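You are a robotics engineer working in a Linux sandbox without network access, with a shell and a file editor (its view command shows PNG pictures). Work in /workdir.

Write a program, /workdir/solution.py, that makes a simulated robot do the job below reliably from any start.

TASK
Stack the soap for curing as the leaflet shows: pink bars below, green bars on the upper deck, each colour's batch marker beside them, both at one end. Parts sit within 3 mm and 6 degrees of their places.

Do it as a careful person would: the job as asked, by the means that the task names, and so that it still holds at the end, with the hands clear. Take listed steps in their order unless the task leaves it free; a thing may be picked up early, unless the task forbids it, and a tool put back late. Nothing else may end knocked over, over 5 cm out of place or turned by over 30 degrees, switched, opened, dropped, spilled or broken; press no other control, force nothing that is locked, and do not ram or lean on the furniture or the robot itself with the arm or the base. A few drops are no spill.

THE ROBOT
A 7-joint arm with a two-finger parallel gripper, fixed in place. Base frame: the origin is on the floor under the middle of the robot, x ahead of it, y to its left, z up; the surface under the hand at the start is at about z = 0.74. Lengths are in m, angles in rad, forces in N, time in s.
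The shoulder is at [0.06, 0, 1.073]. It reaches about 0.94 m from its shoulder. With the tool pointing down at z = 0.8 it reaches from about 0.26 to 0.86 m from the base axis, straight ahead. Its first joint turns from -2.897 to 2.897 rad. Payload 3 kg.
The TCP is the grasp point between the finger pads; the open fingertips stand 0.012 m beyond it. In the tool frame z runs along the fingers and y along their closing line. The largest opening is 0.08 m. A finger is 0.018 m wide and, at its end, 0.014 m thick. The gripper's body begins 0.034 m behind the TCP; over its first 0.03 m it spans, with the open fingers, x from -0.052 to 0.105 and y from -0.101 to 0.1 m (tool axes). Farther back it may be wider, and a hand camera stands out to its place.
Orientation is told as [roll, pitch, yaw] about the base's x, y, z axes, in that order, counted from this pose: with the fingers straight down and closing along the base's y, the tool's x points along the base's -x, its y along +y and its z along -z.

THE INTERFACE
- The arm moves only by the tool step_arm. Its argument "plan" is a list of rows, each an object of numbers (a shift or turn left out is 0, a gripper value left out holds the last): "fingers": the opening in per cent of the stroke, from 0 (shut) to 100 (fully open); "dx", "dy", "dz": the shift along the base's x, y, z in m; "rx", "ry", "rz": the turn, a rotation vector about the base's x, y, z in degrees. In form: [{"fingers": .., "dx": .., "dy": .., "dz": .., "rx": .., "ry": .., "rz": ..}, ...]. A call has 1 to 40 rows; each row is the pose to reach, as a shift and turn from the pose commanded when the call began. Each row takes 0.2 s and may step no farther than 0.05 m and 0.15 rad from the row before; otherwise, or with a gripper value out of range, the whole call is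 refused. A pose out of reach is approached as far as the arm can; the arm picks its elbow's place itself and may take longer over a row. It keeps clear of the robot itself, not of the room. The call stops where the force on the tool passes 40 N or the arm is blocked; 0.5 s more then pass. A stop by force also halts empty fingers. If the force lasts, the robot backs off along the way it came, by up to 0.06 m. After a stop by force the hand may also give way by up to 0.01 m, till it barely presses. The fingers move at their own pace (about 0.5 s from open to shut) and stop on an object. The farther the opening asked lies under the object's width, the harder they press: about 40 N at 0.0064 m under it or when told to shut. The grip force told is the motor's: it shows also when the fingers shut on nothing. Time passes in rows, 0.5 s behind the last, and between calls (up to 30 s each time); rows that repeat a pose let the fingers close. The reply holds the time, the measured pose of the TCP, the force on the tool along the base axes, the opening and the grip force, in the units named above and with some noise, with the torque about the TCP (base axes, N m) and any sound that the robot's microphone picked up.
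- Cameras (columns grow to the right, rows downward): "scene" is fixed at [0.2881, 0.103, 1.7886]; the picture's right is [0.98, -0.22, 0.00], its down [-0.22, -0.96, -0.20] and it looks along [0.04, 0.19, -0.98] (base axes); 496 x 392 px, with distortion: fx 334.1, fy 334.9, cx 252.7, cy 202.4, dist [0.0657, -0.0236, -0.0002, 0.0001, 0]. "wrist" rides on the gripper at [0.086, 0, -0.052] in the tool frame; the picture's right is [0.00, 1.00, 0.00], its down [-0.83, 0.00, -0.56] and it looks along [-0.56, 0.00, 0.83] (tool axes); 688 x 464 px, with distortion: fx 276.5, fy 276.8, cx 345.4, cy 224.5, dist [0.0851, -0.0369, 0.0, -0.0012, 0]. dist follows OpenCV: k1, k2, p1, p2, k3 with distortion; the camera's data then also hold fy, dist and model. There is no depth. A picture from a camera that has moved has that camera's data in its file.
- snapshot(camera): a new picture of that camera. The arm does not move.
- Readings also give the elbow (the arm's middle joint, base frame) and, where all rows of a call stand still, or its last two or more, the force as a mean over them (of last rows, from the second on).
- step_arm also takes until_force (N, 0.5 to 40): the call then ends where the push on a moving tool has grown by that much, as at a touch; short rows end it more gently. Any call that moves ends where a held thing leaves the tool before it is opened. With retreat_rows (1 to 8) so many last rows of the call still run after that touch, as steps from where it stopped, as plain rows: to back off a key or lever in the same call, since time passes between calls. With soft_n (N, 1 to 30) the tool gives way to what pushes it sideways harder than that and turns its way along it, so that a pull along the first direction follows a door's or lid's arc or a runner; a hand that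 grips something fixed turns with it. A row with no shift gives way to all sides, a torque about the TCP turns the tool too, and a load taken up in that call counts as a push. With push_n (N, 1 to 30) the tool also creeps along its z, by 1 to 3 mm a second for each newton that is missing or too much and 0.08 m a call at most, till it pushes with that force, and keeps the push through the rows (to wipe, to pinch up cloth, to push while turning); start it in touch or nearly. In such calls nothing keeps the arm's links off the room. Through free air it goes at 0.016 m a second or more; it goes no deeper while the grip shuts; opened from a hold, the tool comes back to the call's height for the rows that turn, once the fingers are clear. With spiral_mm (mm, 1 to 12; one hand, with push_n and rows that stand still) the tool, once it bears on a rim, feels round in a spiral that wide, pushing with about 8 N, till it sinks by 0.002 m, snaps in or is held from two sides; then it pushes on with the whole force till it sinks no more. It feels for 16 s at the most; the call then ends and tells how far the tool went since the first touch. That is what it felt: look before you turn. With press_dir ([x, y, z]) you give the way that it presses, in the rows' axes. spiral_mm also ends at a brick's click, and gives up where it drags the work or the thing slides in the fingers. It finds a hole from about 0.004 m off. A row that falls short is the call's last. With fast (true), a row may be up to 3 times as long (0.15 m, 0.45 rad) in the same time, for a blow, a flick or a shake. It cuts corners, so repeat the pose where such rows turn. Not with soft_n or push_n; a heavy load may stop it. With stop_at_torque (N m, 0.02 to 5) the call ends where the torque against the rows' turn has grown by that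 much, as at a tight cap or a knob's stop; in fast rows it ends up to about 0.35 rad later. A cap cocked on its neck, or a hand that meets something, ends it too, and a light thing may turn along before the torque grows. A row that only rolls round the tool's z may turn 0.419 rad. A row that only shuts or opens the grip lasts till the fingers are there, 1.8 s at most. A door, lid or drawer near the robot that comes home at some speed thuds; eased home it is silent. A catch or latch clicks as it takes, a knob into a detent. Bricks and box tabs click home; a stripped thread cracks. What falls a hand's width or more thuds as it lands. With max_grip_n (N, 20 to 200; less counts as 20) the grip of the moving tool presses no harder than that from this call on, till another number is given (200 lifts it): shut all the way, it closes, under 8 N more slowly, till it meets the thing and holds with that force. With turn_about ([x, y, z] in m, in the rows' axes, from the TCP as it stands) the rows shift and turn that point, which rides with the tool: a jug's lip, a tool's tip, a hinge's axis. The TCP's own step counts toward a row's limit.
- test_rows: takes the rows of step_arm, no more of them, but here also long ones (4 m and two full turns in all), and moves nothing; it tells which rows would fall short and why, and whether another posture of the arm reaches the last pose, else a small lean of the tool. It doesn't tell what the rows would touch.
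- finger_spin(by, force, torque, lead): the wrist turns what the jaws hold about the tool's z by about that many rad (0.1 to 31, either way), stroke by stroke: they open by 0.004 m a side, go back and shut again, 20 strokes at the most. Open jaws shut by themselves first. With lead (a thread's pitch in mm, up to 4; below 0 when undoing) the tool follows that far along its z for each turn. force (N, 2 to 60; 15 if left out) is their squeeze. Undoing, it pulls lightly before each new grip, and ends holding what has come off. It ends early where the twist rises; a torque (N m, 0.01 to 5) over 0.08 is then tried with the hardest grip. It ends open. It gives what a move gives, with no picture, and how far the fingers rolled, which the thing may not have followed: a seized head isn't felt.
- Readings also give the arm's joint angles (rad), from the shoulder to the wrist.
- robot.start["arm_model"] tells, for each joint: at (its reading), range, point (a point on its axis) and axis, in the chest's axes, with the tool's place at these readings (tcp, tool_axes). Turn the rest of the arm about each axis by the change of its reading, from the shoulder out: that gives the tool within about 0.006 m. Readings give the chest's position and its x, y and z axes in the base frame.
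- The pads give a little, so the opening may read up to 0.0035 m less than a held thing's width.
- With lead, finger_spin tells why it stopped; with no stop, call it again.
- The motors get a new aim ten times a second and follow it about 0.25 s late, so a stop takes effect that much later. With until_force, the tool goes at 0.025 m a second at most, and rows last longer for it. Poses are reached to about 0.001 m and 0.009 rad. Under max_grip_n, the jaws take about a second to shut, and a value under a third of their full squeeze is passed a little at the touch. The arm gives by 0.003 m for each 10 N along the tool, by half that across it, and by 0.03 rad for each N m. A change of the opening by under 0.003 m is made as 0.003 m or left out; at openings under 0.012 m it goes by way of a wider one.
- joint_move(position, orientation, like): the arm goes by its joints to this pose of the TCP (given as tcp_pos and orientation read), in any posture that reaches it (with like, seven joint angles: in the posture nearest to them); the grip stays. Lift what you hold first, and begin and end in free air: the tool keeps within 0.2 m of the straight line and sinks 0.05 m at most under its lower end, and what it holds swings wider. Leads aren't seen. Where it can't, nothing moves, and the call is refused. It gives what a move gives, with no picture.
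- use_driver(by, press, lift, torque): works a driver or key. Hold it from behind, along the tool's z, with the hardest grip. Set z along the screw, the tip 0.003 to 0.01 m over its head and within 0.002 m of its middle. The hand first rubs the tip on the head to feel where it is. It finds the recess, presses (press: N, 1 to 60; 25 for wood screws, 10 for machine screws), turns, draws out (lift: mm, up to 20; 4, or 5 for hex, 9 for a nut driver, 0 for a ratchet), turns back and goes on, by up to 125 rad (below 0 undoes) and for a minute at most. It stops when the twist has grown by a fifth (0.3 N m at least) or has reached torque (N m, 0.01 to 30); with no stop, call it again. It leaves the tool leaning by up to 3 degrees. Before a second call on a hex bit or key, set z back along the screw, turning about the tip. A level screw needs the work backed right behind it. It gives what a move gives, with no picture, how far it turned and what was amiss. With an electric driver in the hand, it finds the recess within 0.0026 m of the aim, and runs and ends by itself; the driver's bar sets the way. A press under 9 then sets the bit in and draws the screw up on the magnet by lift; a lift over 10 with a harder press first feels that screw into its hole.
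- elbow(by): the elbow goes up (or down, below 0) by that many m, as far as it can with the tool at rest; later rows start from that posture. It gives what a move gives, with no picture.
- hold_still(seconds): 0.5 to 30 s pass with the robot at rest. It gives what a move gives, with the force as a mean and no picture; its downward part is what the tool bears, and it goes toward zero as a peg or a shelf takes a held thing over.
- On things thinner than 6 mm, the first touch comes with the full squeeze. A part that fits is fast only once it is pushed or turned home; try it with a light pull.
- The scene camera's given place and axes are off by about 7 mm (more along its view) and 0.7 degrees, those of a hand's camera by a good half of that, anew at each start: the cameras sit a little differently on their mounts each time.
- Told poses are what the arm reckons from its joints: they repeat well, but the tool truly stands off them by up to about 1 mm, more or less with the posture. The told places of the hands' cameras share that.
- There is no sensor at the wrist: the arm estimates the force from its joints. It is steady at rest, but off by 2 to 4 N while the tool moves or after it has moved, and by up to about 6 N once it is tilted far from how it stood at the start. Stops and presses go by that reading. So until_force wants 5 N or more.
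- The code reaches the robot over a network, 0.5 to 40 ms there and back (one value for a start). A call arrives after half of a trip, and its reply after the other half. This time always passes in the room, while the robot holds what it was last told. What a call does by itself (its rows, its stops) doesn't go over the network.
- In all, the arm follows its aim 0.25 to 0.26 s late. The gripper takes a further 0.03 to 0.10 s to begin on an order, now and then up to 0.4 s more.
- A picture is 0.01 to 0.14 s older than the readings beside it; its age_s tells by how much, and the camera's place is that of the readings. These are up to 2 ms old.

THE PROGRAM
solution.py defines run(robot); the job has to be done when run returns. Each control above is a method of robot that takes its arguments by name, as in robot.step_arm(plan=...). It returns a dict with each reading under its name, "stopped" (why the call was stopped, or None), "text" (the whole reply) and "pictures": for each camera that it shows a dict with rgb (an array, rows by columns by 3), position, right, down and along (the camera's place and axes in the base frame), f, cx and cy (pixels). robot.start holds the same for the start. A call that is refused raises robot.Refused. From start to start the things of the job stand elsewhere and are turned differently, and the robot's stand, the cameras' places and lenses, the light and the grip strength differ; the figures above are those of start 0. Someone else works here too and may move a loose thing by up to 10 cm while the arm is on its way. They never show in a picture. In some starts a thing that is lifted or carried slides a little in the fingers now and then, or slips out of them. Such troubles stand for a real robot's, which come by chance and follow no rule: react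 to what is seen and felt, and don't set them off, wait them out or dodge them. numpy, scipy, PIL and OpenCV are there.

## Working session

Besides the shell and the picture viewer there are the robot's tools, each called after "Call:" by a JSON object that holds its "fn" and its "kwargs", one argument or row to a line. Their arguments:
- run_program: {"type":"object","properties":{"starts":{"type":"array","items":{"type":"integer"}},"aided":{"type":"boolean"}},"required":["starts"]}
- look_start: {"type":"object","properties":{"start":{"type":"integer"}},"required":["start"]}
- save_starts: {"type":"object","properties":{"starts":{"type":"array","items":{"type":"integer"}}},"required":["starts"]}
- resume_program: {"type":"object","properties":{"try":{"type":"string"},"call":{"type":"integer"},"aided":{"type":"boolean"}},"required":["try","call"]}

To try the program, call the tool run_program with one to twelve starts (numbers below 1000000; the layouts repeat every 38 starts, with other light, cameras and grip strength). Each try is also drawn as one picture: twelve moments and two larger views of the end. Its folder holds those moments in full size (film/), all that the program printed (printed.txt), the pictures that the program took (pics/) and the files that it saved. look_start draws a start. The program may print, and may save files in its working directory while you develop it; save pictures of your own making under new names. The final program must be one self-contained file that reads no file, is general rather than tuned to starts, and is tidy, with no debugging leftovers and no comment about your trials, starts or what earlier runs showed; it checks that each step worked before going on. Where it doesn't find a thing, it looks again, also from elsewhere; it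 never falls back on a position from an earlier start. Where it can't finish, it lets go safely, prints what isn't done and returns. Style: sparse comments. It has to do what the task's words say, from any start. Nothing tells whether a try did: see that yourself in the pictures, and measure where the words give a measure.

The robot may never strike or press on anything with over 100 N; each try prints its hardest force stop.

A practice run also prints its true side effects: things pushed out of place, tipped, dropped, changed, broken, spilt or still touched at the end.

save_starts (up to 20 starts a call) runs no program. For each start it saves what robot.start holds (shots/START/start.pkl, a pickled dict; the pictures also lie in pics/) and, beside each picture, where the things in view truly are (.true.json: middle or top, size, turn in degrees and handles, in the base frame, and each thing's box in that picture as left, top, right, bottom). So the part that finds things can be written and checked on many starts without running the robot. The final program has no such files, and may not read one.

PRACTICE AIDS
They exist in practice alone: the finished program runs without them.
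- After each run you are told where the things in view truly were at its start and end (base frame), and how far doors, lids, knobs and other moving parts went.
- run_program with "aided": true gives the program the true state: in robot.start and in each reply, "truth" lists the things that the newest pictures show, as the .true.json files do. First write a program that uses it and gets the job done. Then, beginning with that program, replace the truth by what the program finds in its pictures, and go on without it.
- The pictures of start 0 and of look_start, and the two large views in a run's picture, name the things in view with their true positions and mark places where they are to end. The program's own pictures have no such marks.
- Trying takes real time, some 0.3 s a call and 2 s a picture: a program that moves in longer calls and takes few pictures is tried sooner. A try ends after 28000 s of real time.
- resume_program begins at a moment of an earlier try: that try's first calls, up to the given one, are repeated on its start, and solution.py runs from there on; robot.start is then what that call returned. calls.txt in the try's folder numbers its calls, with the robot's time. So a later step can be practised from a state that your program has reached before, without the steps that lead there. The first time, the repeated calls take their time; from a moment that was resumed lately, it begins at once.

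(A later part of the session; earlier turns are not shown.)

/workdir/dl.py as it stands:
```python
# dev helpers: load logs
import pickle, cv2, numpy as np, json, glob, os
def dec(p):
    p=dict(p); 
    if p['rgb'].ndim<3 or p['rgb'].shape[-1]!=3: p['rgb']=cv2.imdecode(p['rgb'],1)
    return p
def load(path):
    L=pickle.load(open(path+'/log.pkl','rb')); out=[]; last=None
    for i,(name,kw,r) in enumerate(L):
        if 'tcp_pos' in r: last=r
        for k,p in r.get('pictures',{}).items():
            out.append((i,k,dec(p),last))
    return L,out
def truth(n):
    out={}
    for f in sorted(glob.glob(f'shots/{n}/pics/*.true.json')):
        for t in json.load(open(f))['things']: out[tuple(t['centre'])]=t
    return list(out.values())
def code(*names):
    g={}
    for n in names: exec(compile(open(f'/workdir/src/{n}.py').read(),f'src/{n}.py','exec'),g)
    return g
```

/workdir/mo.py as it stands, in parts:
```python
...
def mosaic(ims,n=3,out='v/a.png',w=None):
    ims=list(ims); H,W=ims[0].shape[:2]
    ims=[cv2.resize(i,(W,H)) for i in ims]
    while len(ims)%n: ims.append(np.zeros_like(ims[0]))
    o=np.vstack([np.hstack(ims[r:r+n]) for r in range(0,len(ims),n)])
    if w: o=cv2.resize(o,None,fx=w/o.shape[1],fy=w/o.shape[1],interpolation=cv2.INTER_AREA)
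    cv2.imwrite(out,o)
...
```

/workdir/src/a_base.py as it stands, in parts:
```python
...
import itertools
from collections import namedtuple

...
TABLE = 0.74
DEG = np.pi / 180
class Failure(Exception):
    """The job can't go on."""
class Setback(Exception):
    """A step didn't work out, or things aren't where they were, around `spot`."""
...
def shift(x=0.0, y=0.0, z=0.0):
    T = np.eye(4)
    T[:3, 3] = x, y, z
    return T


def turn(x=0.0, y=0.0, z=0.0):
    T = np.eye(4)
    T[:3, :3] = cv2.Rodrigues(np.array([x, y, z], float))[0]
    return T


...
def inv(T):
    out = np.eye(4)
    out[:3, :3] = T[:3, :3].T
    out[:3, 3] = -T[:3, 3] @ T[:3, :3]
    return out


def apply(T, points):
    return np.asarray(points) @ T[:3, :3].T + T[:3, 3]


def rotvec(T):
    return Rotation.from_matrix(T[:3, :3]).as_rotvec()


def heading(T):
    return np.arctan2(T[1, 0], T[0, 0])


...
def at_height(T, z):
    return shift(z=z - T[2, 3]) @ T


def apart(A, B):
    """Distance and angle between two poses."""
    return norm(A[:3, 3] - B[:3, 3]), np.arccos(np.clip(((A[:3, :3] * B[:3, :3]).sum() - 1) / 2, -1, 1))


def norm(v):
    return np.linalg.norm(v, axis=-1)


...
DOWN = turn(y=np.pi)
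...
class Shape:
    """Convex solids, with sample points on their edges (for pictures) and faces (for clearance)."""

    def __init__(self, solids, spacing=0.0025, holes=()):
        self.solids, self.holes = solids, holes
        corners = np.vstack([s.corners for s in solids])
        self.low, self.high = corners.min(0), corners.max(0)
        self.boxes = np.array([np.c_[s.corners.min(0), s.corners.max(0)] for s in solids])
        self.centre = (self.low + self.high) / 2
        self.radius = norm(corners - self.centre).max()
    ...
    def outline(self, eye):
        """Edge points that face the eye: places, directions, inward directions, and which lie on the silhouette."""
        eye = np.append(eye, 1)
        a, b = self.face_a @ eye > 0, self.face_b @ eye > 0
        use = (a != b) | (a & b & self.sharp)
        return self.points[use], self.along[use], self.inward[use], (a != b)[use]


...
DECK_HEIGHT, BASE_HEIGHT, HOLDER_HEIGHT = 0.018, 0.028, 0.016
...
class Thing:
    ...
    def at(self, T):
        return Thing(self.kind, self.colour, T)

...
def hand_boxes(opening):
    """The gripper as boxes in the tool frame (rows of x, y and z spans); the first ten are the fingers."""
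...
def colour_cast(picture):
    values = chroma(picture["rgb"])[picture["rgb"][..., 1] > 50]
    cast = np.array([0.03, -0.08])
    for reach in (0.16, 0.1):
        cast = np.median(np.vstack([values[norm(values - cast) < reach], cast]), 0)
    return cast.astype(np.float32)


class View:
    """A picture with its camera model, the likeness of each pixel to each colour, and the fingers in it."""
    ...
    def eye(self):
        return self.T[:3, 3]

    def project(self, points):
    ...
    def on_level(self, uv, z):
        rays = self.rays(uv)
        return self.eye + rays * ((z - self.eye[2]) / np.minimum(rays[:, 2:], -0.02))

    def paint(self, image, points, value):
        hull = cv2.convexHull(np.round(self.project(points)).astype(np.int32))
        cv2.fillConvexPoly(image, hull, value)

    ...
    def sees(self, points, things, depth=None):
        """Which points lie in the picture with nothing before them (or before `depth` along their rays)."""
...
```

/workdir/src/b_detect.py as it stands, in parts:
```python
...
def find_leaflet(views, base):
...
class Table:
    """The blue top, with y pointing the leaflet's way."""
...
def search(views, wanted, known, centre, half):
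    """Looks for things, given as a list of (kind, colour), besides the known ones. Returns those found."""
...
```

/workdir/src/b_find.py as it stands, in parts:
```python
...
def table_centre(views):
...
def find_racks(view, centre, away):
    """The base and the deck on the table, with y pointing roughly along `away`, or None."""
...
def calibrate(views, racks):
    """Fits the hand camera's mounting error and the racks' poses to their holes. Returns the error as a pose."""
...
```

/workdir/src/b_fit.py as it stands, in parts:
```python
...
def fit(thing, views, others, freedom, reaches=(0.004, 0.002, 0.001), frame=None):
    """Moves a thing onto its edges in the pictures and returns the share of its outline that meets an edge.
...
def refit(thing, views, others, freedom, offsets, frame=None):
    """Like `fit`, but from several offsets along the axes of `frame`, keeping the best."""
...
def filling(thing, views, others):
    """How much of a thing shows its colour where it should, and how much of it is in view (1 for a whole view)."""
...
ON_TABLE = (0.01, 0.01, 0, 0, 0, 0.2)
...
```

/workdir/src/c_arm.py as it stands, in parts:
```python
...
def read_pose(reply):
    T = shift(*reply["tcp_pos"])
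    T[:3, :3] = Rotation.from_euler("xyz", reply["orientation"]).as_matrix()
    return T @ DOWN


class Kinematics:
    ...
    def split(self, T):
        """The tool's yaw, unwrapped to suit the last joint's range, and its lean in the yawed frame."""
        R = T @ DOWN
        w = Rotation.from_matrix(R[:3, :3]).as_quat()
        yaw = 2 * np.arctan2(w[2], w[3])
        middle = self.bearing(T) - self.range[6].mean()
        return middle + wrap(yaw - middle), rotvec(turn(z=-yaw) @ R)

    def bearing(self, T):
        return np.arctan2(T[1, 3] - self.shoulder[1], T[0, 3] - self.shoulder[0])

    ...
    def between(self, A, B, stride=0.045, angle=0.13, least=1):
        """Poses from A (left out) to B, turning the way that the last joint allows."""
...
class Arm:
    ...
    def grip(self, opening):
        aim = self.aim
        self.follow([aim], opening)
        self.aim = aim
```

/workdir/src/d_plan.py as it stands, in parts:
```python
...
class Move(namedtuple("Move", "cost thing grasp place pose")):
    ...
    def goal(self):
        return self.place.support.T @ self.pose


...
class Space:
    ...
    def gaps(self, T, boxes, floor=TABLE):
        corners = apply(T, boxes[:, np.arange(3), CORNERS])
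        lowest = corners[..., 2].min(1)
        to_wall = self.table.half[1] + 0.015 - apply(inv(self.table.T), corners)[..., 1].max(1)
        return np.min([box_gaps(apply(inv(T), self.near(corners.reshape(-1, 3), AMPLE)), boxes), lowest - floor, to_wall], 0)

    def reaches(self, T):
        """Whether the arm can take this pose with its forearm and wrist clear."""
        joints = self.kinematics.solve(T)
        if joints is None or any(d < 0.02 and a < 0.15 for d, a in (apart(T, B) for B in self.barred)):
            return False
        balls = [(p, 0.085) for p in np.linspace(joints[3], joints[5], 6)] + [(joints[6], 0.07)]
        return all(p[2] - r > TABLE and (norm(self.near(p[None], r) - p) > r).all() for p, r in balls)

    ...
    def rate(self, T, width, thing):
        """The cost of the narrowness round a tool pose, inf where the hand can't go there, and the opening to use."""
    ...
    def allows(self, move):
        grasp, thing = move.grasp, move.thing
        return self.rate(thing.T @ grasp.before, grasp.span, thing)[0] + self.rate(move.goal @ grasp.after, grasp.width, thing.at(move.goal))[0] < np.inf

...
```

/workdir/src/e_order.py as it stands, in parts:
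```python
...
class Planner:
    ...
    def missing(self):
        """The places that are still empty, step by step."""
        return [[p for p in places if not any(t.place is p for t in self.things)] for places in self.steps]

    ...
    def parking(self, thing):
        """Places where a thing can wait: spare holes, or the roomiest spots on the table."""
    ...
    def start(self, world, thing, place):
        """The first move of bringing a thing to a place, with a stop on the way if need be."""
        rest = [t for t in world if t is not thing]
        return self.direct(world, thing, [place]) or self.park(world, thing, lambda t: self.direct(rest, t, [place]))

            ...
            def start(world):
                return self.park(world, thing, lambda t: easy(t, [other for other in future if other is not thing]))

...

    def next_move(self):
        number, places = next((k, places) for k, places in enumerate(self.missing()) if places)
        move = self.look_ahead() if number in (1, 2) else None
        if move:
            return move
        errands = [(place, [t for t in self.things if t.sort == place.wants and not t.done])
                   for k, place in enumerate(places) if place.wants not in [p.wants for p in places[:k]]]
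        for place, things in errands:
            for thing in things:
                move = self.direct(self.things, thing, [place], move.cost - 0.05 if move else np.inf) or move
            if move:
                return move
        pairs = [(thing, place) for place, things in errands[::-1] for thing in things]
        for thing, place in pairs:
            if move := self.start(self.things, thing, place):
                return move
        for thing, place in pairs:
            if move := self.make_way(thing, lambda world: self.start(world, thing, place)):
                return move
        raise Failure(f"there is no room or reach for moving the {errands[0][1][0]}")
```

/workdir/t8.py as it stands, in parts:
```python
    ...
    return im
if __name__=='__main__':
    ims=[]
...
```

```bash
cd /workdir; python - <<'E'
p='src/b_detect.py'; s=open(p).read()
s='\n'.join(l for l in s.split('\n') if 'DEBUG' not in l and 'thing.q' not in l)
open(p,'w').write(s.rstrip()+'\n')
E
cat > src/f_job.py <<'E'


# ---------------------------------------------------------------- the job

PARTS = ([("bar", "pink"), ("bar", "green")] * 6 + [("marker", "pink"), ("marker", "green")]
         + [("post", "brown")] * 4 + [("holder", "wood")] * 2)
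# Spots to look at, in the frame of the rack's base: x, y, the way to face in degrees, the camera's height.
STATIONS = [(-0.17, -0.13, 90, 0.34), (-0.31, -0.06, 70, 0.34), (-0.30, 0.11, 90, 0.34), (-0.02, -0.06, 15, 0.27),
            (0.02, -0.08, 175, 0.27), (0.30, 0.11, 90, 0.34), (0.31, -0.06, 110, 0.34), (0.17, -0.13, 90, 0.34)]
SNUG = (0.0004, 0.0004, 0.0004, 0.004, 0.004, 0.004)
IN_HAND = (0.01, 0.001, 0.01, 0.004, 0.2, 0.004)
SLIDES = [(0, 0, 0, 0, 0, 0)] + [(x, 0, z, 0, a, 0) for x, z, a in (
    (0, 0.003, 0), (0, 0.007, 0), (0, -0.003, 0), (0.003, 0.002, 0), (-0.003, 0.002, 0), (0, 0.002, 0.12), (0, 0.002, -0.12))]
NUDGES = [(x, y, 0, 0, 0, 0) for x, y in ((0, 0), (0.003, 0), (-0.003, 0), (0, 0.003), (0, -0.003))]


class Job:
    def __init__(self, robot):
        self.robot, self.arm = robot, Arm(robot)
        self.kinematics = self.arm.kinematics
        picture = robot.start["pictures"]["wrist"]
        self.cast, self.fix = colour_cast(picture), np.eye(4)
        self.first = View(picture, self.cast, tool=self.arm.T, opening=self.arm.width)
        self.mount = inv(self.arm.T) @ self.first.told
        self.things, self.planner = [], None
        self.held = self.in_hand = self.grasp = None

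    # -- looking

    def look(self):
        if self.held:
            self.held.T = self.arm.T @ self.in_hand
        return View(self.robot.snapshot(camera="wrist")["pictures"]["wrist"], self.cast, self.fix, self.arm.T, self.arm.width)

    def others(self, *things):
        return [t for t in self.things if t not in things]

    def viewpoint(self, spot, yaw, height, pitch):
        """The tool pose at which the hand camera has a spot in the middle of its picture."""
        R = turn(z=yaw) @ turn(y=pitch) @ DOWN
        camera = R @ self.mount
        return shift(*(spot + camera[:3, 2] * height / camera[2, 2] - camera[:3, 3])) @ R

    def find_table(self):
        """Finds the racks, the leaflet and the table from high above."""
        picture = self.robot.start["pictures"]["scene"]
        scene = View(picture, colour_cast(picture))
        centre = table_centre([scene, self.first])
        self.arm.move(at_height(self.arm.T, max(1.13, self.arm.T[2, 3])))
        for swing in (0, 0.25, -0.25, 0.6, -0.6):
            ahead = self.arm.T[:3, 3] if centre is None else centre
            yaw = self.kinematics.bearing(shift(*ahead)) + swing
            away = turn(z=yaw)[:3, 0]
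            far = np.clip(norm((ahead - self.kinematics.shoulder)[:2]), 0.5, 0.7)
            spot = np.append((self.kinematics.shoulder + far * away)[:2], TABLE)
            self.arm.move(self.viewpoint(spot, yaw, 0.5, 12 * DEG), rest=1)
            view = self.look()
            racks = find_racks(view, spot, away)
            leaflet = racks and find_leaflet([view, scene], racks[0])
            if leaflet:
                self.things += [*racks, leaflet]
                self.planner = Planner(self.things, Table([view, scene], leaflet), self.kinematics)
                return view
        raise Failure("the rack and the leaflet aren't in sight")

    def tour(self, swing):
        """Pictures of the whole table; `swing` turns the viewpoints round their spots."""
        base, views = self.planner.base.T @ shift(z=-BASE_HEIGHT), []
        space = self.planner.space(self.things, self.held)
        for x, y, yaw, height in STATIONS:
            for rise, pitch in itertools.product((0, 0.06, 0.12), (12, 0, -12, -24)):
                T = self.viewpoint(apply(base, (x, y, 0)), heading(base) + (yaw + swing) * DEG, height + rise, pitch * DEG)
                if space.reaches(T) and space.gaps(T, hand_boxes(0.08)).min() > 0.02 and (rows := self.route(T, 0.08)):
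                    self.follow(rows, 0.08)
                    views.append(self.look())
                    break
        return views

    def first_survey(self):
        views, racks = [self.find_table()], self.things[:2]
        for swing in (0, 25, -25):
            views += self.tour(swing)
            fix = calibrate(views, racks)
            if fix is not None:
                self.fix = fix
                leaflet = self.things[2]
                leaflet.T = (find_leaflet(views, racks[0]) or leaflet).T
                self.planner.table = Table(views, leaflet)
                return self.take_stock(views) or self.survey()
        raise Failure("the holes of the rack can't be made out")

    def survey(self):
        for swing in (0, 25, -25):
            if self.take_stock(self.tour(swing)):
                return
        raise Failure("can't find the " + ", ".join(str(Thing(*sort, None)) for sort in self.lost()))

    def lost(self):
        return list((Counter(PARTS) - Counter(t.sort for t in self.things)).elements())

    def take_stock(self, views):
        """Brings the known things up to date and searches for the rest. Returns whether all are known."""
        for thing in self.others(self.held):
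            if thing.kind in ("bar", "marker", "post", "holder"):
                trial, others = thing.at(thing.T), self.others(thing, self.held)
                support = fit(trial, views, others, ON_TABLE)
                fill, seen = filling(trial, views, others)
                log("stock", thing, sup=support, fill=fill, seen=seen, moved=apart(trial.T, thing.T))
                if seen > 0.6 and (support < 0.35 or fill < 0.45):
                    self.things.remove(thing)
                elif not thing.place or apart(trial.T, thing.T)[0] > 0.005:
                    thing.T, thing.place = trial.T, None
        self.things += search(views, self.lost(), self.others(self.held), self.planner.table.T[:3, 3], 0.5)
        return not self.lost()

    def check(self, view, spot):
        """Makes sure that the things round a spot are where they are thought to be."""
        for thing in self.others(self.held):
            if thing.kind != "leaflet" and norm(thing.centre - spot) < 0.2 + thing.shape.radius:
                fill, seen = filling(thing, [view], self.others(thing))
                if seen > 0.4 and fill < 0.25:
                    raise Setback(f"the {thing} isn't where it was")

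    def locate(self, thing, view):
        """Measures a thing's pose anew; what stands on it moves along."""
        before = thing.T
        support = refit(thing, [view], self.others(thing), ON_TABLE, NUDGES)
        log("locate", thing, sup=support, moved=apart(before, thing.T))
        if support < 0.3:
            thing.T = before
            raise Setback(f"the {thing} isn't where it was")
        self.settle(thing)

    def settle(self, support):
        for thing in self.things:
            if thing.place and thing.place.support is support:
                thing.T = support.T @ thing.pose
                self.settle(thing)

    def watch_load(self, view):
        """Finds how the held thing sits in the fingers now."""
        thing, others = self.held, self.others(self.held)
        same, slid = thing.at(thing.T), thing.at(thing.T)
        kept = fit(same, [view], others, SNUG, (0.002, 0.001), view.tool)
        best = refit(slid, [view], others, IN_HAND, SLIDES, view.tool)
        d = inv(view.tool) @ slid.T @ inv(self.in_hand)
        log("load", thing, kept=kept, best=best, d=1000 * d[:3, 3], r=rotvec(d) / DEG)
        if best > kept + 0.08:
            thing.T, self.in_hand = slid.T, inv(view.tool) @ slid.T

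    # -- moving

    def route(self, T, opening):
        space = self.planner.space(self.things, self.held)
        if self.held:
            return space.route(self.arm.aim, T, self.arm.width, (self.held.shape, self.in_hand))
        return space.route(self.arm.aim, T, max(opening, self.arm.width))

    def follow(self, rows, opening=None, **options):
        stopped = self.arm.follow(rows, None if self.held else opening, **options)
        self.mind_load()
        if stopped:
            raise Setback(f"the arm stopped: {stopped}")

    def mind_load(self):
        if self.held and self.arm.width < self.grasp.width - 0.005:
            thing, self.held = self.held, None
            self.things.remove(thing)
            raise Setback(f"the {thing} slipped out")

    def travel(self, T, opening=None):
        rows = self.route(T, opening)
        if rows:
            self.follow(rows, opening)
        distance, angle = apart(self.arm.T, T)
        if distance > 0.004 or angle > 0.04:
            self.planner.barred.append(T)
            raise Setback("the arm doesn't get there")

    def rise(self, height):
        self.follow(self.kinematics.between(self.arm.aim, shift(z=height) @ self.arm.aim, 0.015))

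    def pick(self, move):
        thing, grasp = move.thing, move.grasp
        planned = thing.T @ grasp.before
        opening = self.planner.space(self.things, thing).rate(planned, grasp.span, thing)[1]
        self.travel(at_height(planned, max(planned[2, 3] + 0.05, TABLE + 0.095)), opening)
        view = self.look()
        self.check(view, thing.centre)
        self.locate(thing, view)
        T = thing.T @ grasp.before
        if apart(T, planned)[0] > 0.003 and not self.planner.space(self.things, thing).allows(move):
            return False
        if self.arm.move(at_height(T, self.arm.aim[2, 3] - 0.005), T, rest=1, until_force=10):
            self.rise(0.06)
            raise Setback(f"the hand met something on its way down to the {thing}")
        self.arm.grip(0)
        off = inv(self.arm.T) @ T
        log("grip", thing, width=1000 * self.arm.width, off=1000 * off[:3, 3], r=rotvec(off) / DEG)
        if abs(self.arm.width - grasp.width) > 0.004:
            self.arm.grip(opening)
            self.rise(0.06)
            raise Setback(f"the grip on the {thing} failed")
        self.held, self.grasp, self.in_hand = thing, grasp, shift(off[0, 3], 0, off[2, 3]) @ inv(grasp.after)
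        thing.place = None
        self.watch_load(self.look())
        self.rise(0.02)
        return True

    def put(self, move):
        thing, place = move.thing, move.place
        self.travel(shift(z=place.depth + 0.02) @ move.goal @ inv(self.in_hand))
        for attempt in range(3):
            view = self.look()
            self.watch_load(view)
            self.check(view, place.point)
            if place.depth:
                self.locate(place.support, view)
            T = move.goal @ inv(self.in_hand)
            opening = self.planner.space(self.things, thing).rate(T, self.grasp.width, thing.at(move.goal))[1]
            if opening is None:
                raise Setback(f"there is no room for putting down the {thing}")
            self.follow(self.kinematics.between(self.arm.aim, shift(z=place.depth + 0.005) @ T, 0.01) + [shift(z=place.depth + 0.005) @ T])
            off = inv(T) @ self.arm.T
            touched = self.arm.move(shift(z=-0.004) @ T, until_force=8)
            self.mind_load()
            short = self.arm.T[2, 3] - T[2, 3]
            log("down", thing, off=1000 * off[:3, 3], r=rotvec(off) / DEG, touched=bool(touched), short=1000 * short, f=self.arm.reply["force"])
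            if abs(short) > 0.002:
                self.watch_load(self.look())
                short = thing.T[2, 3] - move.goal[2, 3]
            if short < 0.003:
                break
            self.rise(place.depth + 0.02 - short)
        else:
            raise Setback(f"the {thing} doesn't go in")
        self.arm.grip(opening)
        thing.T, thing.place, thing.pose, self.held = move.goal, place, move.pose, None
        self.rise(0.05)
        view, trial = self.look(), thing.at(thing.T)
        support = fit(trial, [view], self.others(thing), ON_TABLE)
        log("put", thing, sup=support, d=1000 * (inv(thing.T) @ trial.T)[:3, 3], r=rotvec(inv(thing.T) @ trial.T) / DEG)
        if support < 0.3:
            raise Setback(f"the {thing} doesn't stand as it should")

    def work(self):
        self.first_survey()
        unsure = False
        for _ in range(60):
            try:
                if unsure:
                    self.survey()
                    unsure = False
                if not any(self.planner.missing()):
                    self.survey()
                    if not any(self.planner.missing()):
                        return
                move = self.planner.next_move(self.held and self.grasp._replace(after=inv(self.in_hand)), self.held)
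                log("MOVE", move.thing, cost=move.cost, to=move.place.wants or getattr(move.place.support, "kind", "table"))
                if self.held or self.pick(move):
                    self.put(move)
            except Setback as setback:
                print(f"{setback}; looking again")
                unsure = True
        raise Failure("too many setbacks")


def run(robot):
    job = Job(robot)
    try:
        job.work()
        print("The stack is complete.")
    except (Failure, Setback) as failure:
        print(f"Not finished: {failure}.")
E
python - <<'E'
p='/workdir/src/e_order.py'; s=open(p).read()
s=s.replace('''    def next_move(self):
        number, places = next((k, places) for k, places in enumerate(self.missing()) if places)
''','''    def next_move(self, grasp=None, held=None):
        number, places = next((k, places) for k, places in enumerate(self.missing()) if places)
        if held:
            space = self.space(self.things, held)
            move = (space.move(held, [p for p in places if p.wants == held.sort][:1], holding=grasp)
                    or space.move(held, self.parking(held), holding=grasp))
            if move is None:
                raise Failure(f"there is no room for putting down the {held}")
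            return move
''')
open(p,'w').write(s)
p='/workdir/src/a_base.py'; s=open(p).read()
s=s.replace("from collections import namedtuple","from collections import Counter, namedtuple")
open(p,'w').write(s)
E
cat > src/dev.py <<'E'


# ---- development wrapper
import pickle as _pk, time as _tm
_LINES = []
def _fmt(v):
    if isinstance(v, (float, np.floating)): return '%.2f' % v
    if isinstance(v, tuple) and len(v) == 2 and isinstance(v[0], float): return '%.1fmm/%.1f°' % (1000 * v[0], v[1] / DEG)
    if isinstance(v, (list, np.ndarray)): return '(' + ' '.join('%.1f' % x for x in v) + ')'
    return str(v)
def log(tag, thing, **kw):
    _LINES.append('[%d] %s %s ' % (len(_REC.log) - 1, tag, thing) + ' '.join(k + '=' + _fmt(v) for k, v in kw.items()))
_print = print
def print(*a):
    _LINES.append('[%d] ** ' % (len(_REC.log) - 1) + ' '.join(map(str, a))); _print(_LINES[-1][:200])
class _Rec:
    def __init__(s, robot):
        s._r = robot; s.start = robot.start; s.Refused = robot.Refused; s.log = [('start', {}, s._slim(robot.start))]; s.job = None
    def _slim(s, r):
        r = dict(r); r['pictures'] = {k: {a: (cv2.imencode('.png', b)[1] if a == 'rgb' else b) for a, b in p.items()} for k, p in r.get('pictures', {}).items()}
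        return r
    def __getattr__(s, name):
        def call(**kw):
            r = getattr(s._r, name)(**kw); s.log.append((name, kw, s._slim(r))); j = s.job
            if name == 'snapshot' and j:
                s.log[-1][2]['state'] = dict(things=[(t.kind, t.colour, t.T.copy(), t.done) for t in j.things], held=j.things.index(j.held) if j.held else None,
                                             fix=j.fix, cast=j.cast, table=j.planner.table.T if j.planner else None)
            if r.get('stopped') and 'as much as was asked' not in r['stopped']: print('STOP', r['stopped'])
            for k in r:
                if 'sound' in k or 'hear' in k: _LINES.append('[%d] SOUND %s' % (len(s.log) - 1, r[k]))
            return r
        return call
_init = Job.__init__
def _new_init(self, robot):
    _init(self, robot); robot.job = self
Job.__init__ = _new_init
_run = run
def run(robot):
    global _REC
    _REC = rec = _Rec(robot); t0 = _tm.time()
    try: _run(rec)
    finally:
        _pk.dump(rec.log, open('log.pkl', 'wb')); open('log.txt', 'w').write('\n'.join(_LINES) + '\n')
        _print('%d calls, %d pictures, %.0f s' % (len(rec.log), sum(e[0] == 'snapshot' for e in rec.log), _tm.time() - t0))
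E
cat > build.sh <<'E'
cd /workdir/src; cat a_base.py b_find.py b_fit.py b_detect.py c_arm.py d_plan.py e_order.py f_job.py dev.py > ../solution.py; cd ..; python -c "import ast;ast.parse(open('solution.py').read())"; python -m pyflakes solution.py 2>/dev/null | head
E
sh build.sh
```

```text
(no output)
```

Call:
{"fn": "run_program", "kwargs": {
  "starts": [2]
}}

```text
start 2: the program ran to its end; ended at 385 s after 240 calls; force stops 0; side effects: cs deck is still touched; picture: runs/009_start2/film.png
truly, at the start (base frame, m): rack base middle [0.511, 0.44, 0.754], turned -49.0 degrees; upper deck middle [0.369, 0.309, 0.749], turned -43.0 degrees; rack post middle [0.366, 0.623, 0.804], turned 45.0 degrees; rack post middle [0.332, 0.657, 0.804], turned 45.0 degrees; rack post middle [0.687, 0.302, 0.804], turned 45.0 degrees; rack post middle [0.721, 0.268, 0.804], turned 45.0 degrees; pink soap bar middle [0.21, 0.446, 0.773], turned 47.0 degrees; pink soap bar middle [0.092, 0.519, 0.773], turned 25.0 degrees; pink soap bar middle [0.556, 0.104, 0.773], turned 46.0 degrees; pink soap bar middle [0.242, 0.566, 0.773], turned 50.0 degrees; pink soap bar middle [0.602, 0.228, 0.773], turned 36.0 degrees; pink soap bar middle [0.7, 0.174, 0.773], turned 42.0 degrees; pink batch marker middle [0.392, 0.701, 0.765], turned 131.0 degrees; green soap bar middle [0.166, 0.487, 0.773], turned 40.0 degrees; green soap bar middle [0.487, 0.125, 0.773], turned 31.0 degrees; green soap bar middle [0.612, 0.071, 0.773], turned -109.0 degrees
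truly, at the end (base frame, m): rack base middle [0.511, 0.44, 0.754], turned -49.0 degrees; upper deck middle [0.467, 0.208, 1.007], turned -74.0 degrees; rack post middle [0.377, 0.531, 0.816], turned 29.0 degrees; rack post middle [0.585, 0.295, 0.816], turned 25.0 degrees; rack post middle [0.645, 0.348, 0.816], turned 57.0 degrees; rack post middle [0.438, 0.583, 0.816], turned 122.0 degrees; pink soap bar middle [0.586, 0.352, 0.793], turned 41.0 degrees; pink soap bar middle [0.527, 0.42, 0.793], turned 41.0 degrees; pink soap bar middle [0.466, 0.49, 0.793], turned 41.0 degrees; pink soap bar middle [0.557, 0.385, 0.793], turned 41.0 degrees; pink soap bar middle [0.435, 0.525, 0.793], turned 41.0 degrees; pink soap bar middle [0.497, 0.455, 0.793], turned 41.0 degrees; pink batch marker middle [0.615, 0.323, 0.78], turned -131.0 degrees; green soap bar middle [0.166, 0.487, 0.773], turned 40.0 degrees; green soap bar middle [0.487, 0.125, 0.773], turned 31.0 degrees; green soap bar middle [0.612, 0.071, 0.773], turned -109.0 degrees
[189] ** the deck doesn't go in; looking again
[240] ** Not finished: can't find the pink bar, pink bar, pink bar, pink bar, pink bar, pink bar, green bar, green bar, green bar, green bar, green bar, pink marker, green marker, post, post, post, po
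241 calls, 85 pictures, 601 s
```

```bash
cd /workdir; ls runs/009_start2; grep -v stock runs/009_start2/log.txt | cut -c1-170
```

```text
calls.txt
film
film.png
log.pkl
log.txt
pics
printed.txt
solution.py
[20] MOVE pink marker cost=2.47 to=('marker', 'pink')
[23] locate pink marker sup=0.90 moved=0.6mm/0.3°
[25] grip pink marker width=44.30 off=(0.1 -0.3 0.2) r=(-0.0 -0.1 0.1)
[26] load pink marker kept=0.53 best=0.64 d=(-1.2 0.0 1.3) r=(-0.0 -0.9 -0.0)
[31] load pink marker kept=0.63 best=0.63 d=(-1.2 0.4 -0.1) r=(-0.0 1.4 -0.0)
[31] locate base sup=0.77 moved=0.2mm/0.1°
[33] down pink marker off=(0.8 0.3 -17.7) r=(-0.1 -0.1 0.1) touched=True short=-1.57 f=(-1.6 2.5 0.3)
[36] put pink marker sup=0.79 d=(1.1 -0.8 0.0) r=(0.0 0.0 7.5)
[36] MOVE pink bar cost=0.81 to=('bar', 'pink')
[38] locate pink bar sup=0.86 moved=0.7mm/0.6°
[40] grip pink bar width=25.90 off=(-0.4 0.3 -0.2) r=(-0.2 -0.2 -0.0)
[41] load pink bar kept=0.77 best=0.90 d=(-0.6 -0.4 -1.2) r=(0.0 -0.4 -0.0)
[44] load pink bar kept=0.87 best=0.87 d=(-0.6 0.0 0.4) r=(-0.0 -0.3 0.0)
[44] locate base sup=0.57 moved=0.6mm/0.2°
[46] down pink bar off=(0.1 0.2 -13.4) r=(0.0 -0.3 -0.0) touched=True short=1.32 f=(-2.1 0.2 0.3)
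[49] put pink bar sup=0.84 d=(0.1 -0.2 0.0) r=(0.0 0.0 0.0)
[49] MOVE pink bar cost=1.94 to=('bar', 'pink')
[51] locate pink bar sup=0.78 moved=0.4mm/0.3°
[53] grip pink bar width=25.90 off=(0.0 -0.3 0.3) r=(-0.3 -0.1 0.1)
[54] load pink bar kept=0.78 best=0.90 d=(-0.8 -0.3 -1.1) r=(0.0 -0.3 0.0)
[57] load pink bar kept=0.86 best=0.87 d=(0.0 -0.2 -0.3) r=(-0.1 0.5 0.1)
[57] locate base sup=0.57 moved=0.5mm/0.0°
[59] down pink bar off=(-0.1 -0.2 -12.8) r=(0.0 -0.1 0.2) touched=True short=0.89 f=(-2.1 1.7 0.3)
[62] put pink bar sup=0.85 d=(-0.7 -0.4 0.0) r=(0.0 0.0 0.3)
[62] MOVE pink bar cost=2.05 to=('bar', 'pink')
[64] locate pink bar sup=0.80 moved=1.0mm/0.5°
[66] grip pink bar width=25.90 off=(-0.5 -0.4 -0.2) r=(-0.2 -0.1 0.0)
[67] load pink bar kept=0.69 best=0.92 d=(-1.1 -0.6 -1.1) r=(0.0 -0.3 -0.1)
[70] load pink bar kept=0.89 best=0.88 d=(0.5 0.1 1.0) r=(0.0 1.2 0.0)
[70] locate base sup=0.56 moved=0.5mm/0.0°
[72] down pink bar off=(-0.1 -0.3 -13.2) r=(-0.3 0.1 -0.2) touched=True short=1.09 f=(-2.1 -0.4 0.9)
[75] put pink bar sup=0.82 d=(0.5 -1.1 0.0) r=(0.0 0.0 0.2)
[75] MOVE pink bar cost=2.05 to=('bar', 'pink')
[77] locate pink bar sup=0.90 moved=0.7mm/0.2°
[79] grip pink bar width=25.90 off=(-0.4 -0.1 -0.2) r=(-0.2 0.2 -0.3)
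[80] load pink bar kept=0.79 best=0.89 d=(-0.3 -0.5 -1.2) r=(0.0 -0.1 -0.1)
[83] load pink bar kept=0.87 best=0.88 d=(-0.3 0.1 -0.5) r=(0.0 0.3 -0.1)
[83] locate base sup=0.60 moved=0.1mm/0.1°
[85] down pink bar off=(0.1 -0.2 -12.9) r=(-0.1 0.1 -0.3) touched=True short=1.05 f=(-2.3 1.0 0.3)
[88] put pink bar sup=0.81 d=(-0.1 -1.3 0.0) r=(0.0 0.0 0.2)
[88] MOVE pink bar cost=2.22 to=('bar', 'pink')
[90] locate pink bar sup=0.87 moved=1.7mm/0.3°
[92] grip pink bar width=25.90 off=(-0.3 0.3 0.3) r=(-0.2 0.2 -0.0)
[93] load pink bar kept=0.80 best=0.90 d=(0.2 -0.5 -1.0) r=(-0.1 -0.3 0.0)
[96] load pink bar kept=0.85 best=0.86 d=(0.2 -0.0 0.1) r=(0.0 -0.1 -0.0)
[96] locate base sup=0.59 moved=0.3mm/0.0°
[98] down pink bar off=(-0.3 -0.1 -13.0) r=(-0.2 -0.1 -0.1) touched=True short=1.05 f=(-1.6 0.4 0.0)
[101] put pink bar sup=0.71 d=(0.3 0.1 0.0) r=(0.0 0.0 0.0)
[101] MOVE pink bar cost=2.37 to=('bar', 'pink')
[103] locate pink bar sup=0.85 moved=0.4mm/0.3°
[105] grip pink bar width=25.90 off=(-1.0 0.0 -0.2) r=(-0.1 -0.5 -0.3)
[106] load pink bar kept=0.76 best=0.82 d=(-0.6 -0.4 -1.1) r=(0.0 -1.1 -0.1)
[109] load pink bar kept=0.77 best=0.81 d=(0.3 -0.4 -1.1) r=(-0.0 -1.1 -0.0)
[109] locate base sup=0.56 moved=0.2mm/0.0°
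[111] down pink bar off=(0.4 0.2 -13.1) r=(0.1 0.1 -0.1) touched=True short=0.31 f=(-1.4 1.5 0.3)
[114] put pink bar sup=0.84 d=(-0.2 0.2 0.0) r=(0.0 0.0 0.1)
[114] MOVE post cost=0.03 to=('post', 'brown')
[116] locate post sup=0.86 moved=0.4mm/1.4°
[118] grip post width=17.30 off=(-0.2 0.3 0.0) r=(0.2 0.1 -0.1)
[119] load post kept=0.72 best=0.70 d=(0.0 -0.0 1.4) r=(-0.0 -0.5 -0.0)
[123] load post kept=0.71 best=0.79 d=(-1.5 -0.3 0.6) r=(0.0 1.6 0.0)
[123] locate base sup=0.72 moved=0.2mm/0.1°
[125] down post off=(-0.4 0.3 -18.5) r=(0.1 0.1 -0.1) touched=True short=-0.20 f=(-2.1 1.5 0.0)
[128] put post sup=0.78 d=(-0.1 -0.4 0.0) r=(0.0 0.0 -3.5)
[128] MOVE post cost=0.00 to=('post', 'brown')
[130] locate post sup=0.92 moved=0.9mm/0.9°
[132] grip post width=17.30 off=(-0.3 0.8 -0.3) r=(0.2 0.2 -0.3)
[133] load post kept=0.70 best=0.73 d=(-5.1 0.2 3.9) r=(-0.1 4.8 0.0)
[136] load post kept=0.67 best=0.78 d=(-2.1 -0.2 0.4) r=(-0.1 1.9 0.0)
[136] locate base sup=0.60 moved=0.3mm/0.2°
[138] down post off=(-1.0 -0.4 -18.1) r=(0.1 0.1 0.1) touched=False short=-0.37 f=(-2.5 0.1 7.1)
[141] put post sup=0.83 d=(0.6 -0.3 0.0) r=(0.0 0.0 -2.9)
[141] MOVE post cost=0.02 to=('post', 'brown')
[143] locate post sup=0.78 moved=1.0mm/1.5°
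[145] grip post width=17.30 off=(-0.1 0.4 -0.3) r=(0.1 0.1 0.1)
[146] load post kept=0.58 best=0.61 d=(-1.4 -0.6 0.3) r=(-0.0 1.5 0.0)
[149] load post kept=0.61 best=0.74 d=(-1.8 -0.7 0.4) r=(-0.1 1.6 0.0)
[149] locate base sup=0.55 moved=0.3mm/0.2°
[151] down post off=(-0.6 -0.1 -18.3) r=(-0.2 0.2 -0.3) touched=True short=-0.37 f=(-1.3 0.7 1.1)
[154] put post sup=0.80 d=(-0.4 0.2 0.0) r=(0.0 0.0 0.3)
[154] MOVE post cost=0.01 to=('post', 'brown')
[156] locate post sup=0.76 moved=0.5mm/2.3°
[158] grip post width=17.30 off=(-0.2 0.3 -0.1) r=(0.1 -0.1 -0.1)
[159] load post kept=0.50 best=0.52 d=(-2.1 -0.4 0.5) r=(-0.0 1.3 0.0)
[162] load post kept=0.78 best=0.81 d=(-0.2 -0.3 -0.3) r=(-0.1 0.2 0.0)
[162] locate base sup=0.52 moved=0.2mm/0.1°
[164] down post off=(-0.3 -0.1 -18.3) r=(-0.1 -0.1 -0.0) touched=True short=0.10 f=(-0.9 0.5 0.2)
[167] put post sup=0.87 d=(0.1 -0.1 0.0) r=(0.0 0.0 -0.5)
[167] MOVE deck cost=1.69 to=('deck', 'wood')
[169] locate deck sup=0.68 moved=0.4mm/0.0°
[171] grip deck width=15.90 off=(0.2 0.3 -0.3) r=(-0.2 -0.2 -0.2)
[172] load deck kept=0.60 best=0.63 d=(0.2 -0.2 -0.4) r=(-0.1 -0.2 -0.1)
[175] load deck kept=0.57 best=0.61 d=(-0.4 -0.1 -0.1) r=(-0.0 -0.3 0.1)
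[175] locate base sup=0.46 moved=2.7mm/0.1°
[177] down deck off=(-0.3 -0.1 -18.4) r=(0.1 -0.1 -0.1) touched=True short=13.00 f=(-0.8 0.7 -2.5)
[178] load deck kept=0.58 best=0.62 d=(-0.1 -0.3 0.1) r=(-0.0 0.1 0.2)
[180] load deck kept=0.60 best=0.60 d=(0.0 -0.2 0.2) r=(0.1 0.2 0.1)
[180] locate base sup=0.51 moved=3.1mm/0.2°
[182] down deck off=(0.1 0.3 -17.8) r=(-0.4 -0.0 0.2) touched=True short=13.10 f=(-2.0 0.9 -2.8)
[183] load deck kept=0.57 best=0.61 d=(-0.6 -0.0 0.2) r=(0.2 -0.1 -0.2)
[185] load deck kept=0.56 best=0.61 d=(-0.8 -0.3 0.0) r=(0.2 -0.2 -0.2)
[185] locate base sup=0.43 moved=0.3mm/0.0°
[187] down deck off=(0.6 -0.1 -18.0) r=(0.1 0.0 0.2) touched=True short=12.80 f=(-1.8 0.8 -0.4)
[188] load deck kept=0.59 best=0.60 d=(-0.5 -0.2 0.1) r=(-0.1 -0.1 0.0)
[189] ** the deck doesn't go in; looking again
[240] ** Not finished: can't find the pink bar, pink bar, pink bar, pink bar, pink bar, pink bar, green bar, green bar, green bar, green bar, green bar, pink marker, gree
```

View /workdir/runs/009_start2/film.png

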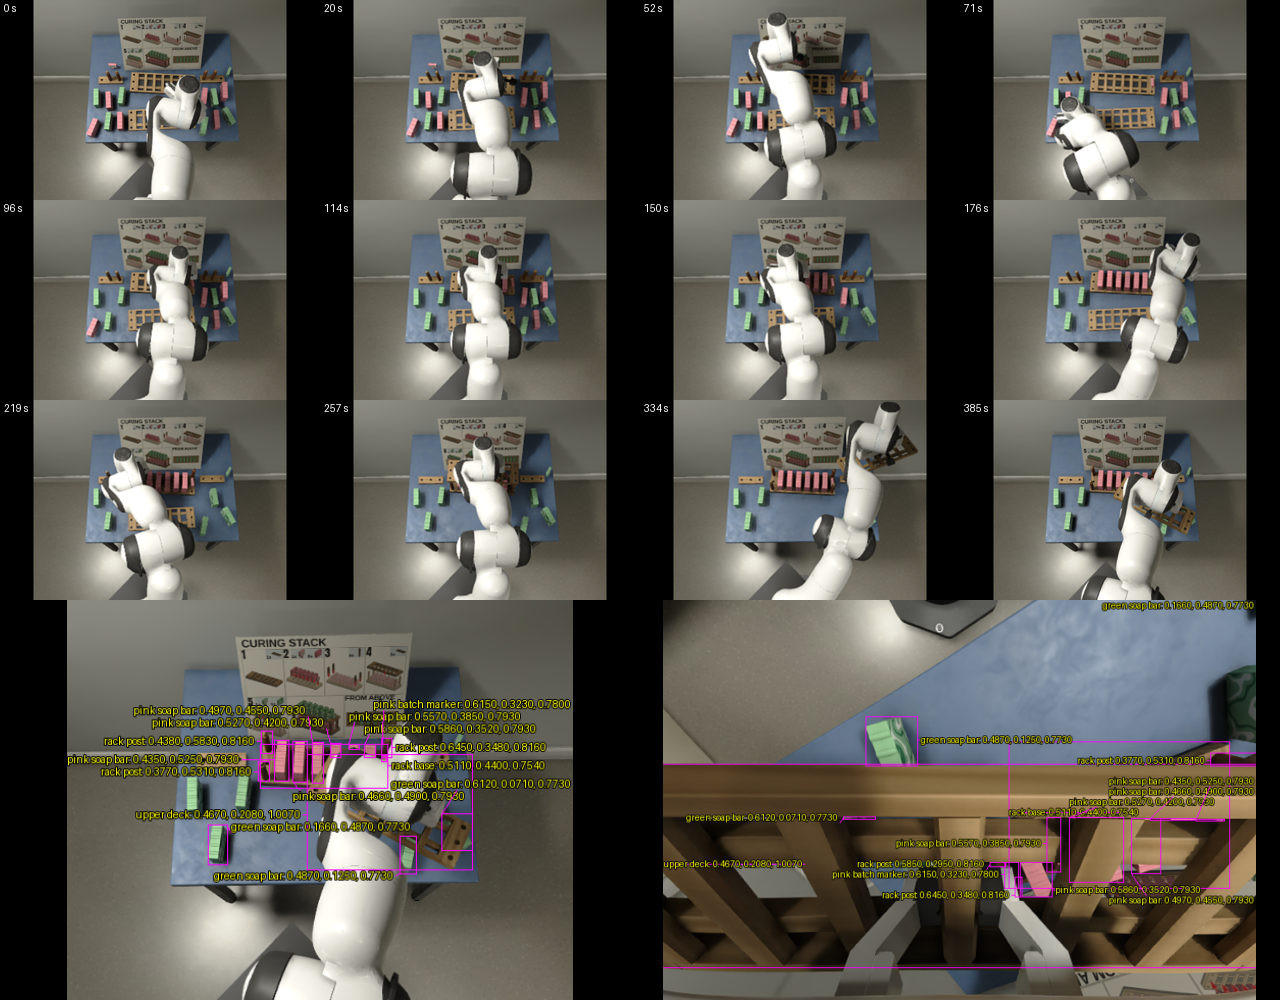

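```bash
cd /workdir; cat >> src/b_detect.py <<'E'


def stray_area(view, things, spot, reach=0.2):
    """How much pink or green that belongs to no known thing shows round a spot."""
    area = 0.0
    for colour in ("pink", "green"):
        known = 1 - view.free
        for thing in things:
            if thing.colour in (colour, "white"):
                for solid in thing.shape.solids:
                    view.paint(known, apply(thing.T, solid.centre + (solid.corners - solid.centre) * 1.05 + 0.003 * np.sign(solid.corners - solid.centre)), 1)
        v, u = np.nonzero(cv2.erode(((view.like[colour] > 0.7) & (known == 0)).astype(np.uint8), np.ones((5, 5))))
        if len(u):
            points = view.on_level(np.c_[u, v], max(spot[2], TABLE + 0.03))
            area += ((norm(points - view.eye) / view.f[0]) ** 2)[norm(points - spot) < reach].sum()
    return area
E
cat > rl.py <<'E'
# replay helpers
import sys,time
from dl import *
globals().update(code('a_base','b_find','b_fit','b_detect','c_arm'))
def states(run):
    L=pickle.load(open(f'runs/{run}/log.pkl','rb')); out={}; last=None
    for i,(name,kw,r) in enumerate(L):
        if 'tcp_pos' in r: last=r
        if 'state' in r: out[i]=(r,last)
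    return L,out
def unpack(e):
    r,last=e; s=r['state']; W=[Thing(*t[:3]) for t in s['things']]
    v=View(dec(r['pictures']['wrist']),s['cast'],s['fix'],read_pose(last),last['width'])
    return v,W,(W[s['held']] if s['held'] is not None else None)
def draw(view,things,col=(0,255,255),k=1,only=None):
    im=cv2.resize(view.rgb[...,::-1],None,fx=k,fy=k,interpolation=cv2.INTER_CUBIC)
    for t in only or things:
        p=t.shape.outline(apply(inv(t.T),view.eye))[0]; w=apply(t.T,p); w=w[view.sees(w,things)]
        for u,v in (view.project(w)+0.5)*k-0.5: im[int(np.clip(round(v),0,im.shape[0]-1)),int(np.clip(round(u),0,im.shape[1]-1))]=col
    return im[::-1,::-1].copy()
if __name__=='__main__':
    from mo import mosaic
    L,S=states(sys.argv[1]); ims=[]
    for i in map(int,sys.argv[2].split(',')):
        v,W,h=unpack(S[i]); im=draw(v,W); cv2.putText(im,str(i),(5,25),0,0.8,(0,255,255),2); ims.append(im)
    mosaic(ims,int(sys.argv[3]) if len(sys.argv)>3 else 2)
E
cat > t13.py <<'E'
from rl import *
L,S=states(sys.argv[1]); out=[]
for i in S:
    if i<21 or i>int(sys.argv[2]): continue
    t0=time.time(); v,W,h=unpack(S[i]); t1=time.time(); spot=v.tool[:3,3]-(0,0,0.07)
    a=stray_area(v,W,spot); t2=time.time()
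    f=[(filling(t,[v],[o for o in W if o is not t]),str(t)) for t in W if t.kind!='leaflet' and t is not h and norm(t.centre-spot)<0.2+t.shape.radius]
    f=min([(round(float(a),2),round(b,2),n) for (a,b),n in f if b>0.3]+[(1,0,'')])
    out.append(f'{i}:{a*1e4:.1f}/{f[0]}{f[2][-4:] if f[0]<0.6 else ""}')
print(*out,t1-t0,t2-t1)
E
python t13.py 009_start2 189; python rl.py 009_start2 23,31,44,123,175,178 3
```

```text
23:0.0/0.61 26:0.0/0.82 31:0.0/0.8 36:0.0/0.77 38:0.3/0.56 bar 41:0.1/0.66 44:0.0/0.56rker 49:0.0/0.68 51:0.0/0.74 54:0.2/0.65 57:0.0/0.85 62:0.0/0.82 64:0.0/0.82 67:0.0/0.89 70:0.0/0.81 75:0.0/0.84 77:0.0/0.78 80:0.0/0.57post 83:0.0/0.86 88:0.0/0.83 90:0.0/0.77 93:0.0/0.74 96:0.0/0.82 101:0.0/0.78 103:0.0/0.69 106:0.4/0.75 109:0.0/0.82 114:0.0/0.84 116:0.0/0.77 119:0.0/0.84 123:0.0/0.79 128:0.0/0.77 130:0.0/0.81 133:0.0/0.78 136:0.0/0.77 141:0.0/0.8 143:0.0/0.8 146:0.0/0.72 149:0.0/0.8 154:0.0/0.8 156:0.0/0.81 159:0.0/0.89 162:0.0/0.83 167:0.0/0.83 169:0.0/0.74 172:0.0/1 175:0.0/0.72 178:0.1/0.53post 180:0.0/0.61 183:0.1/0.3post 185:0.0/0.49post 188:0.2/0.27post 0.06488609313964844 0.005811929702758789
```

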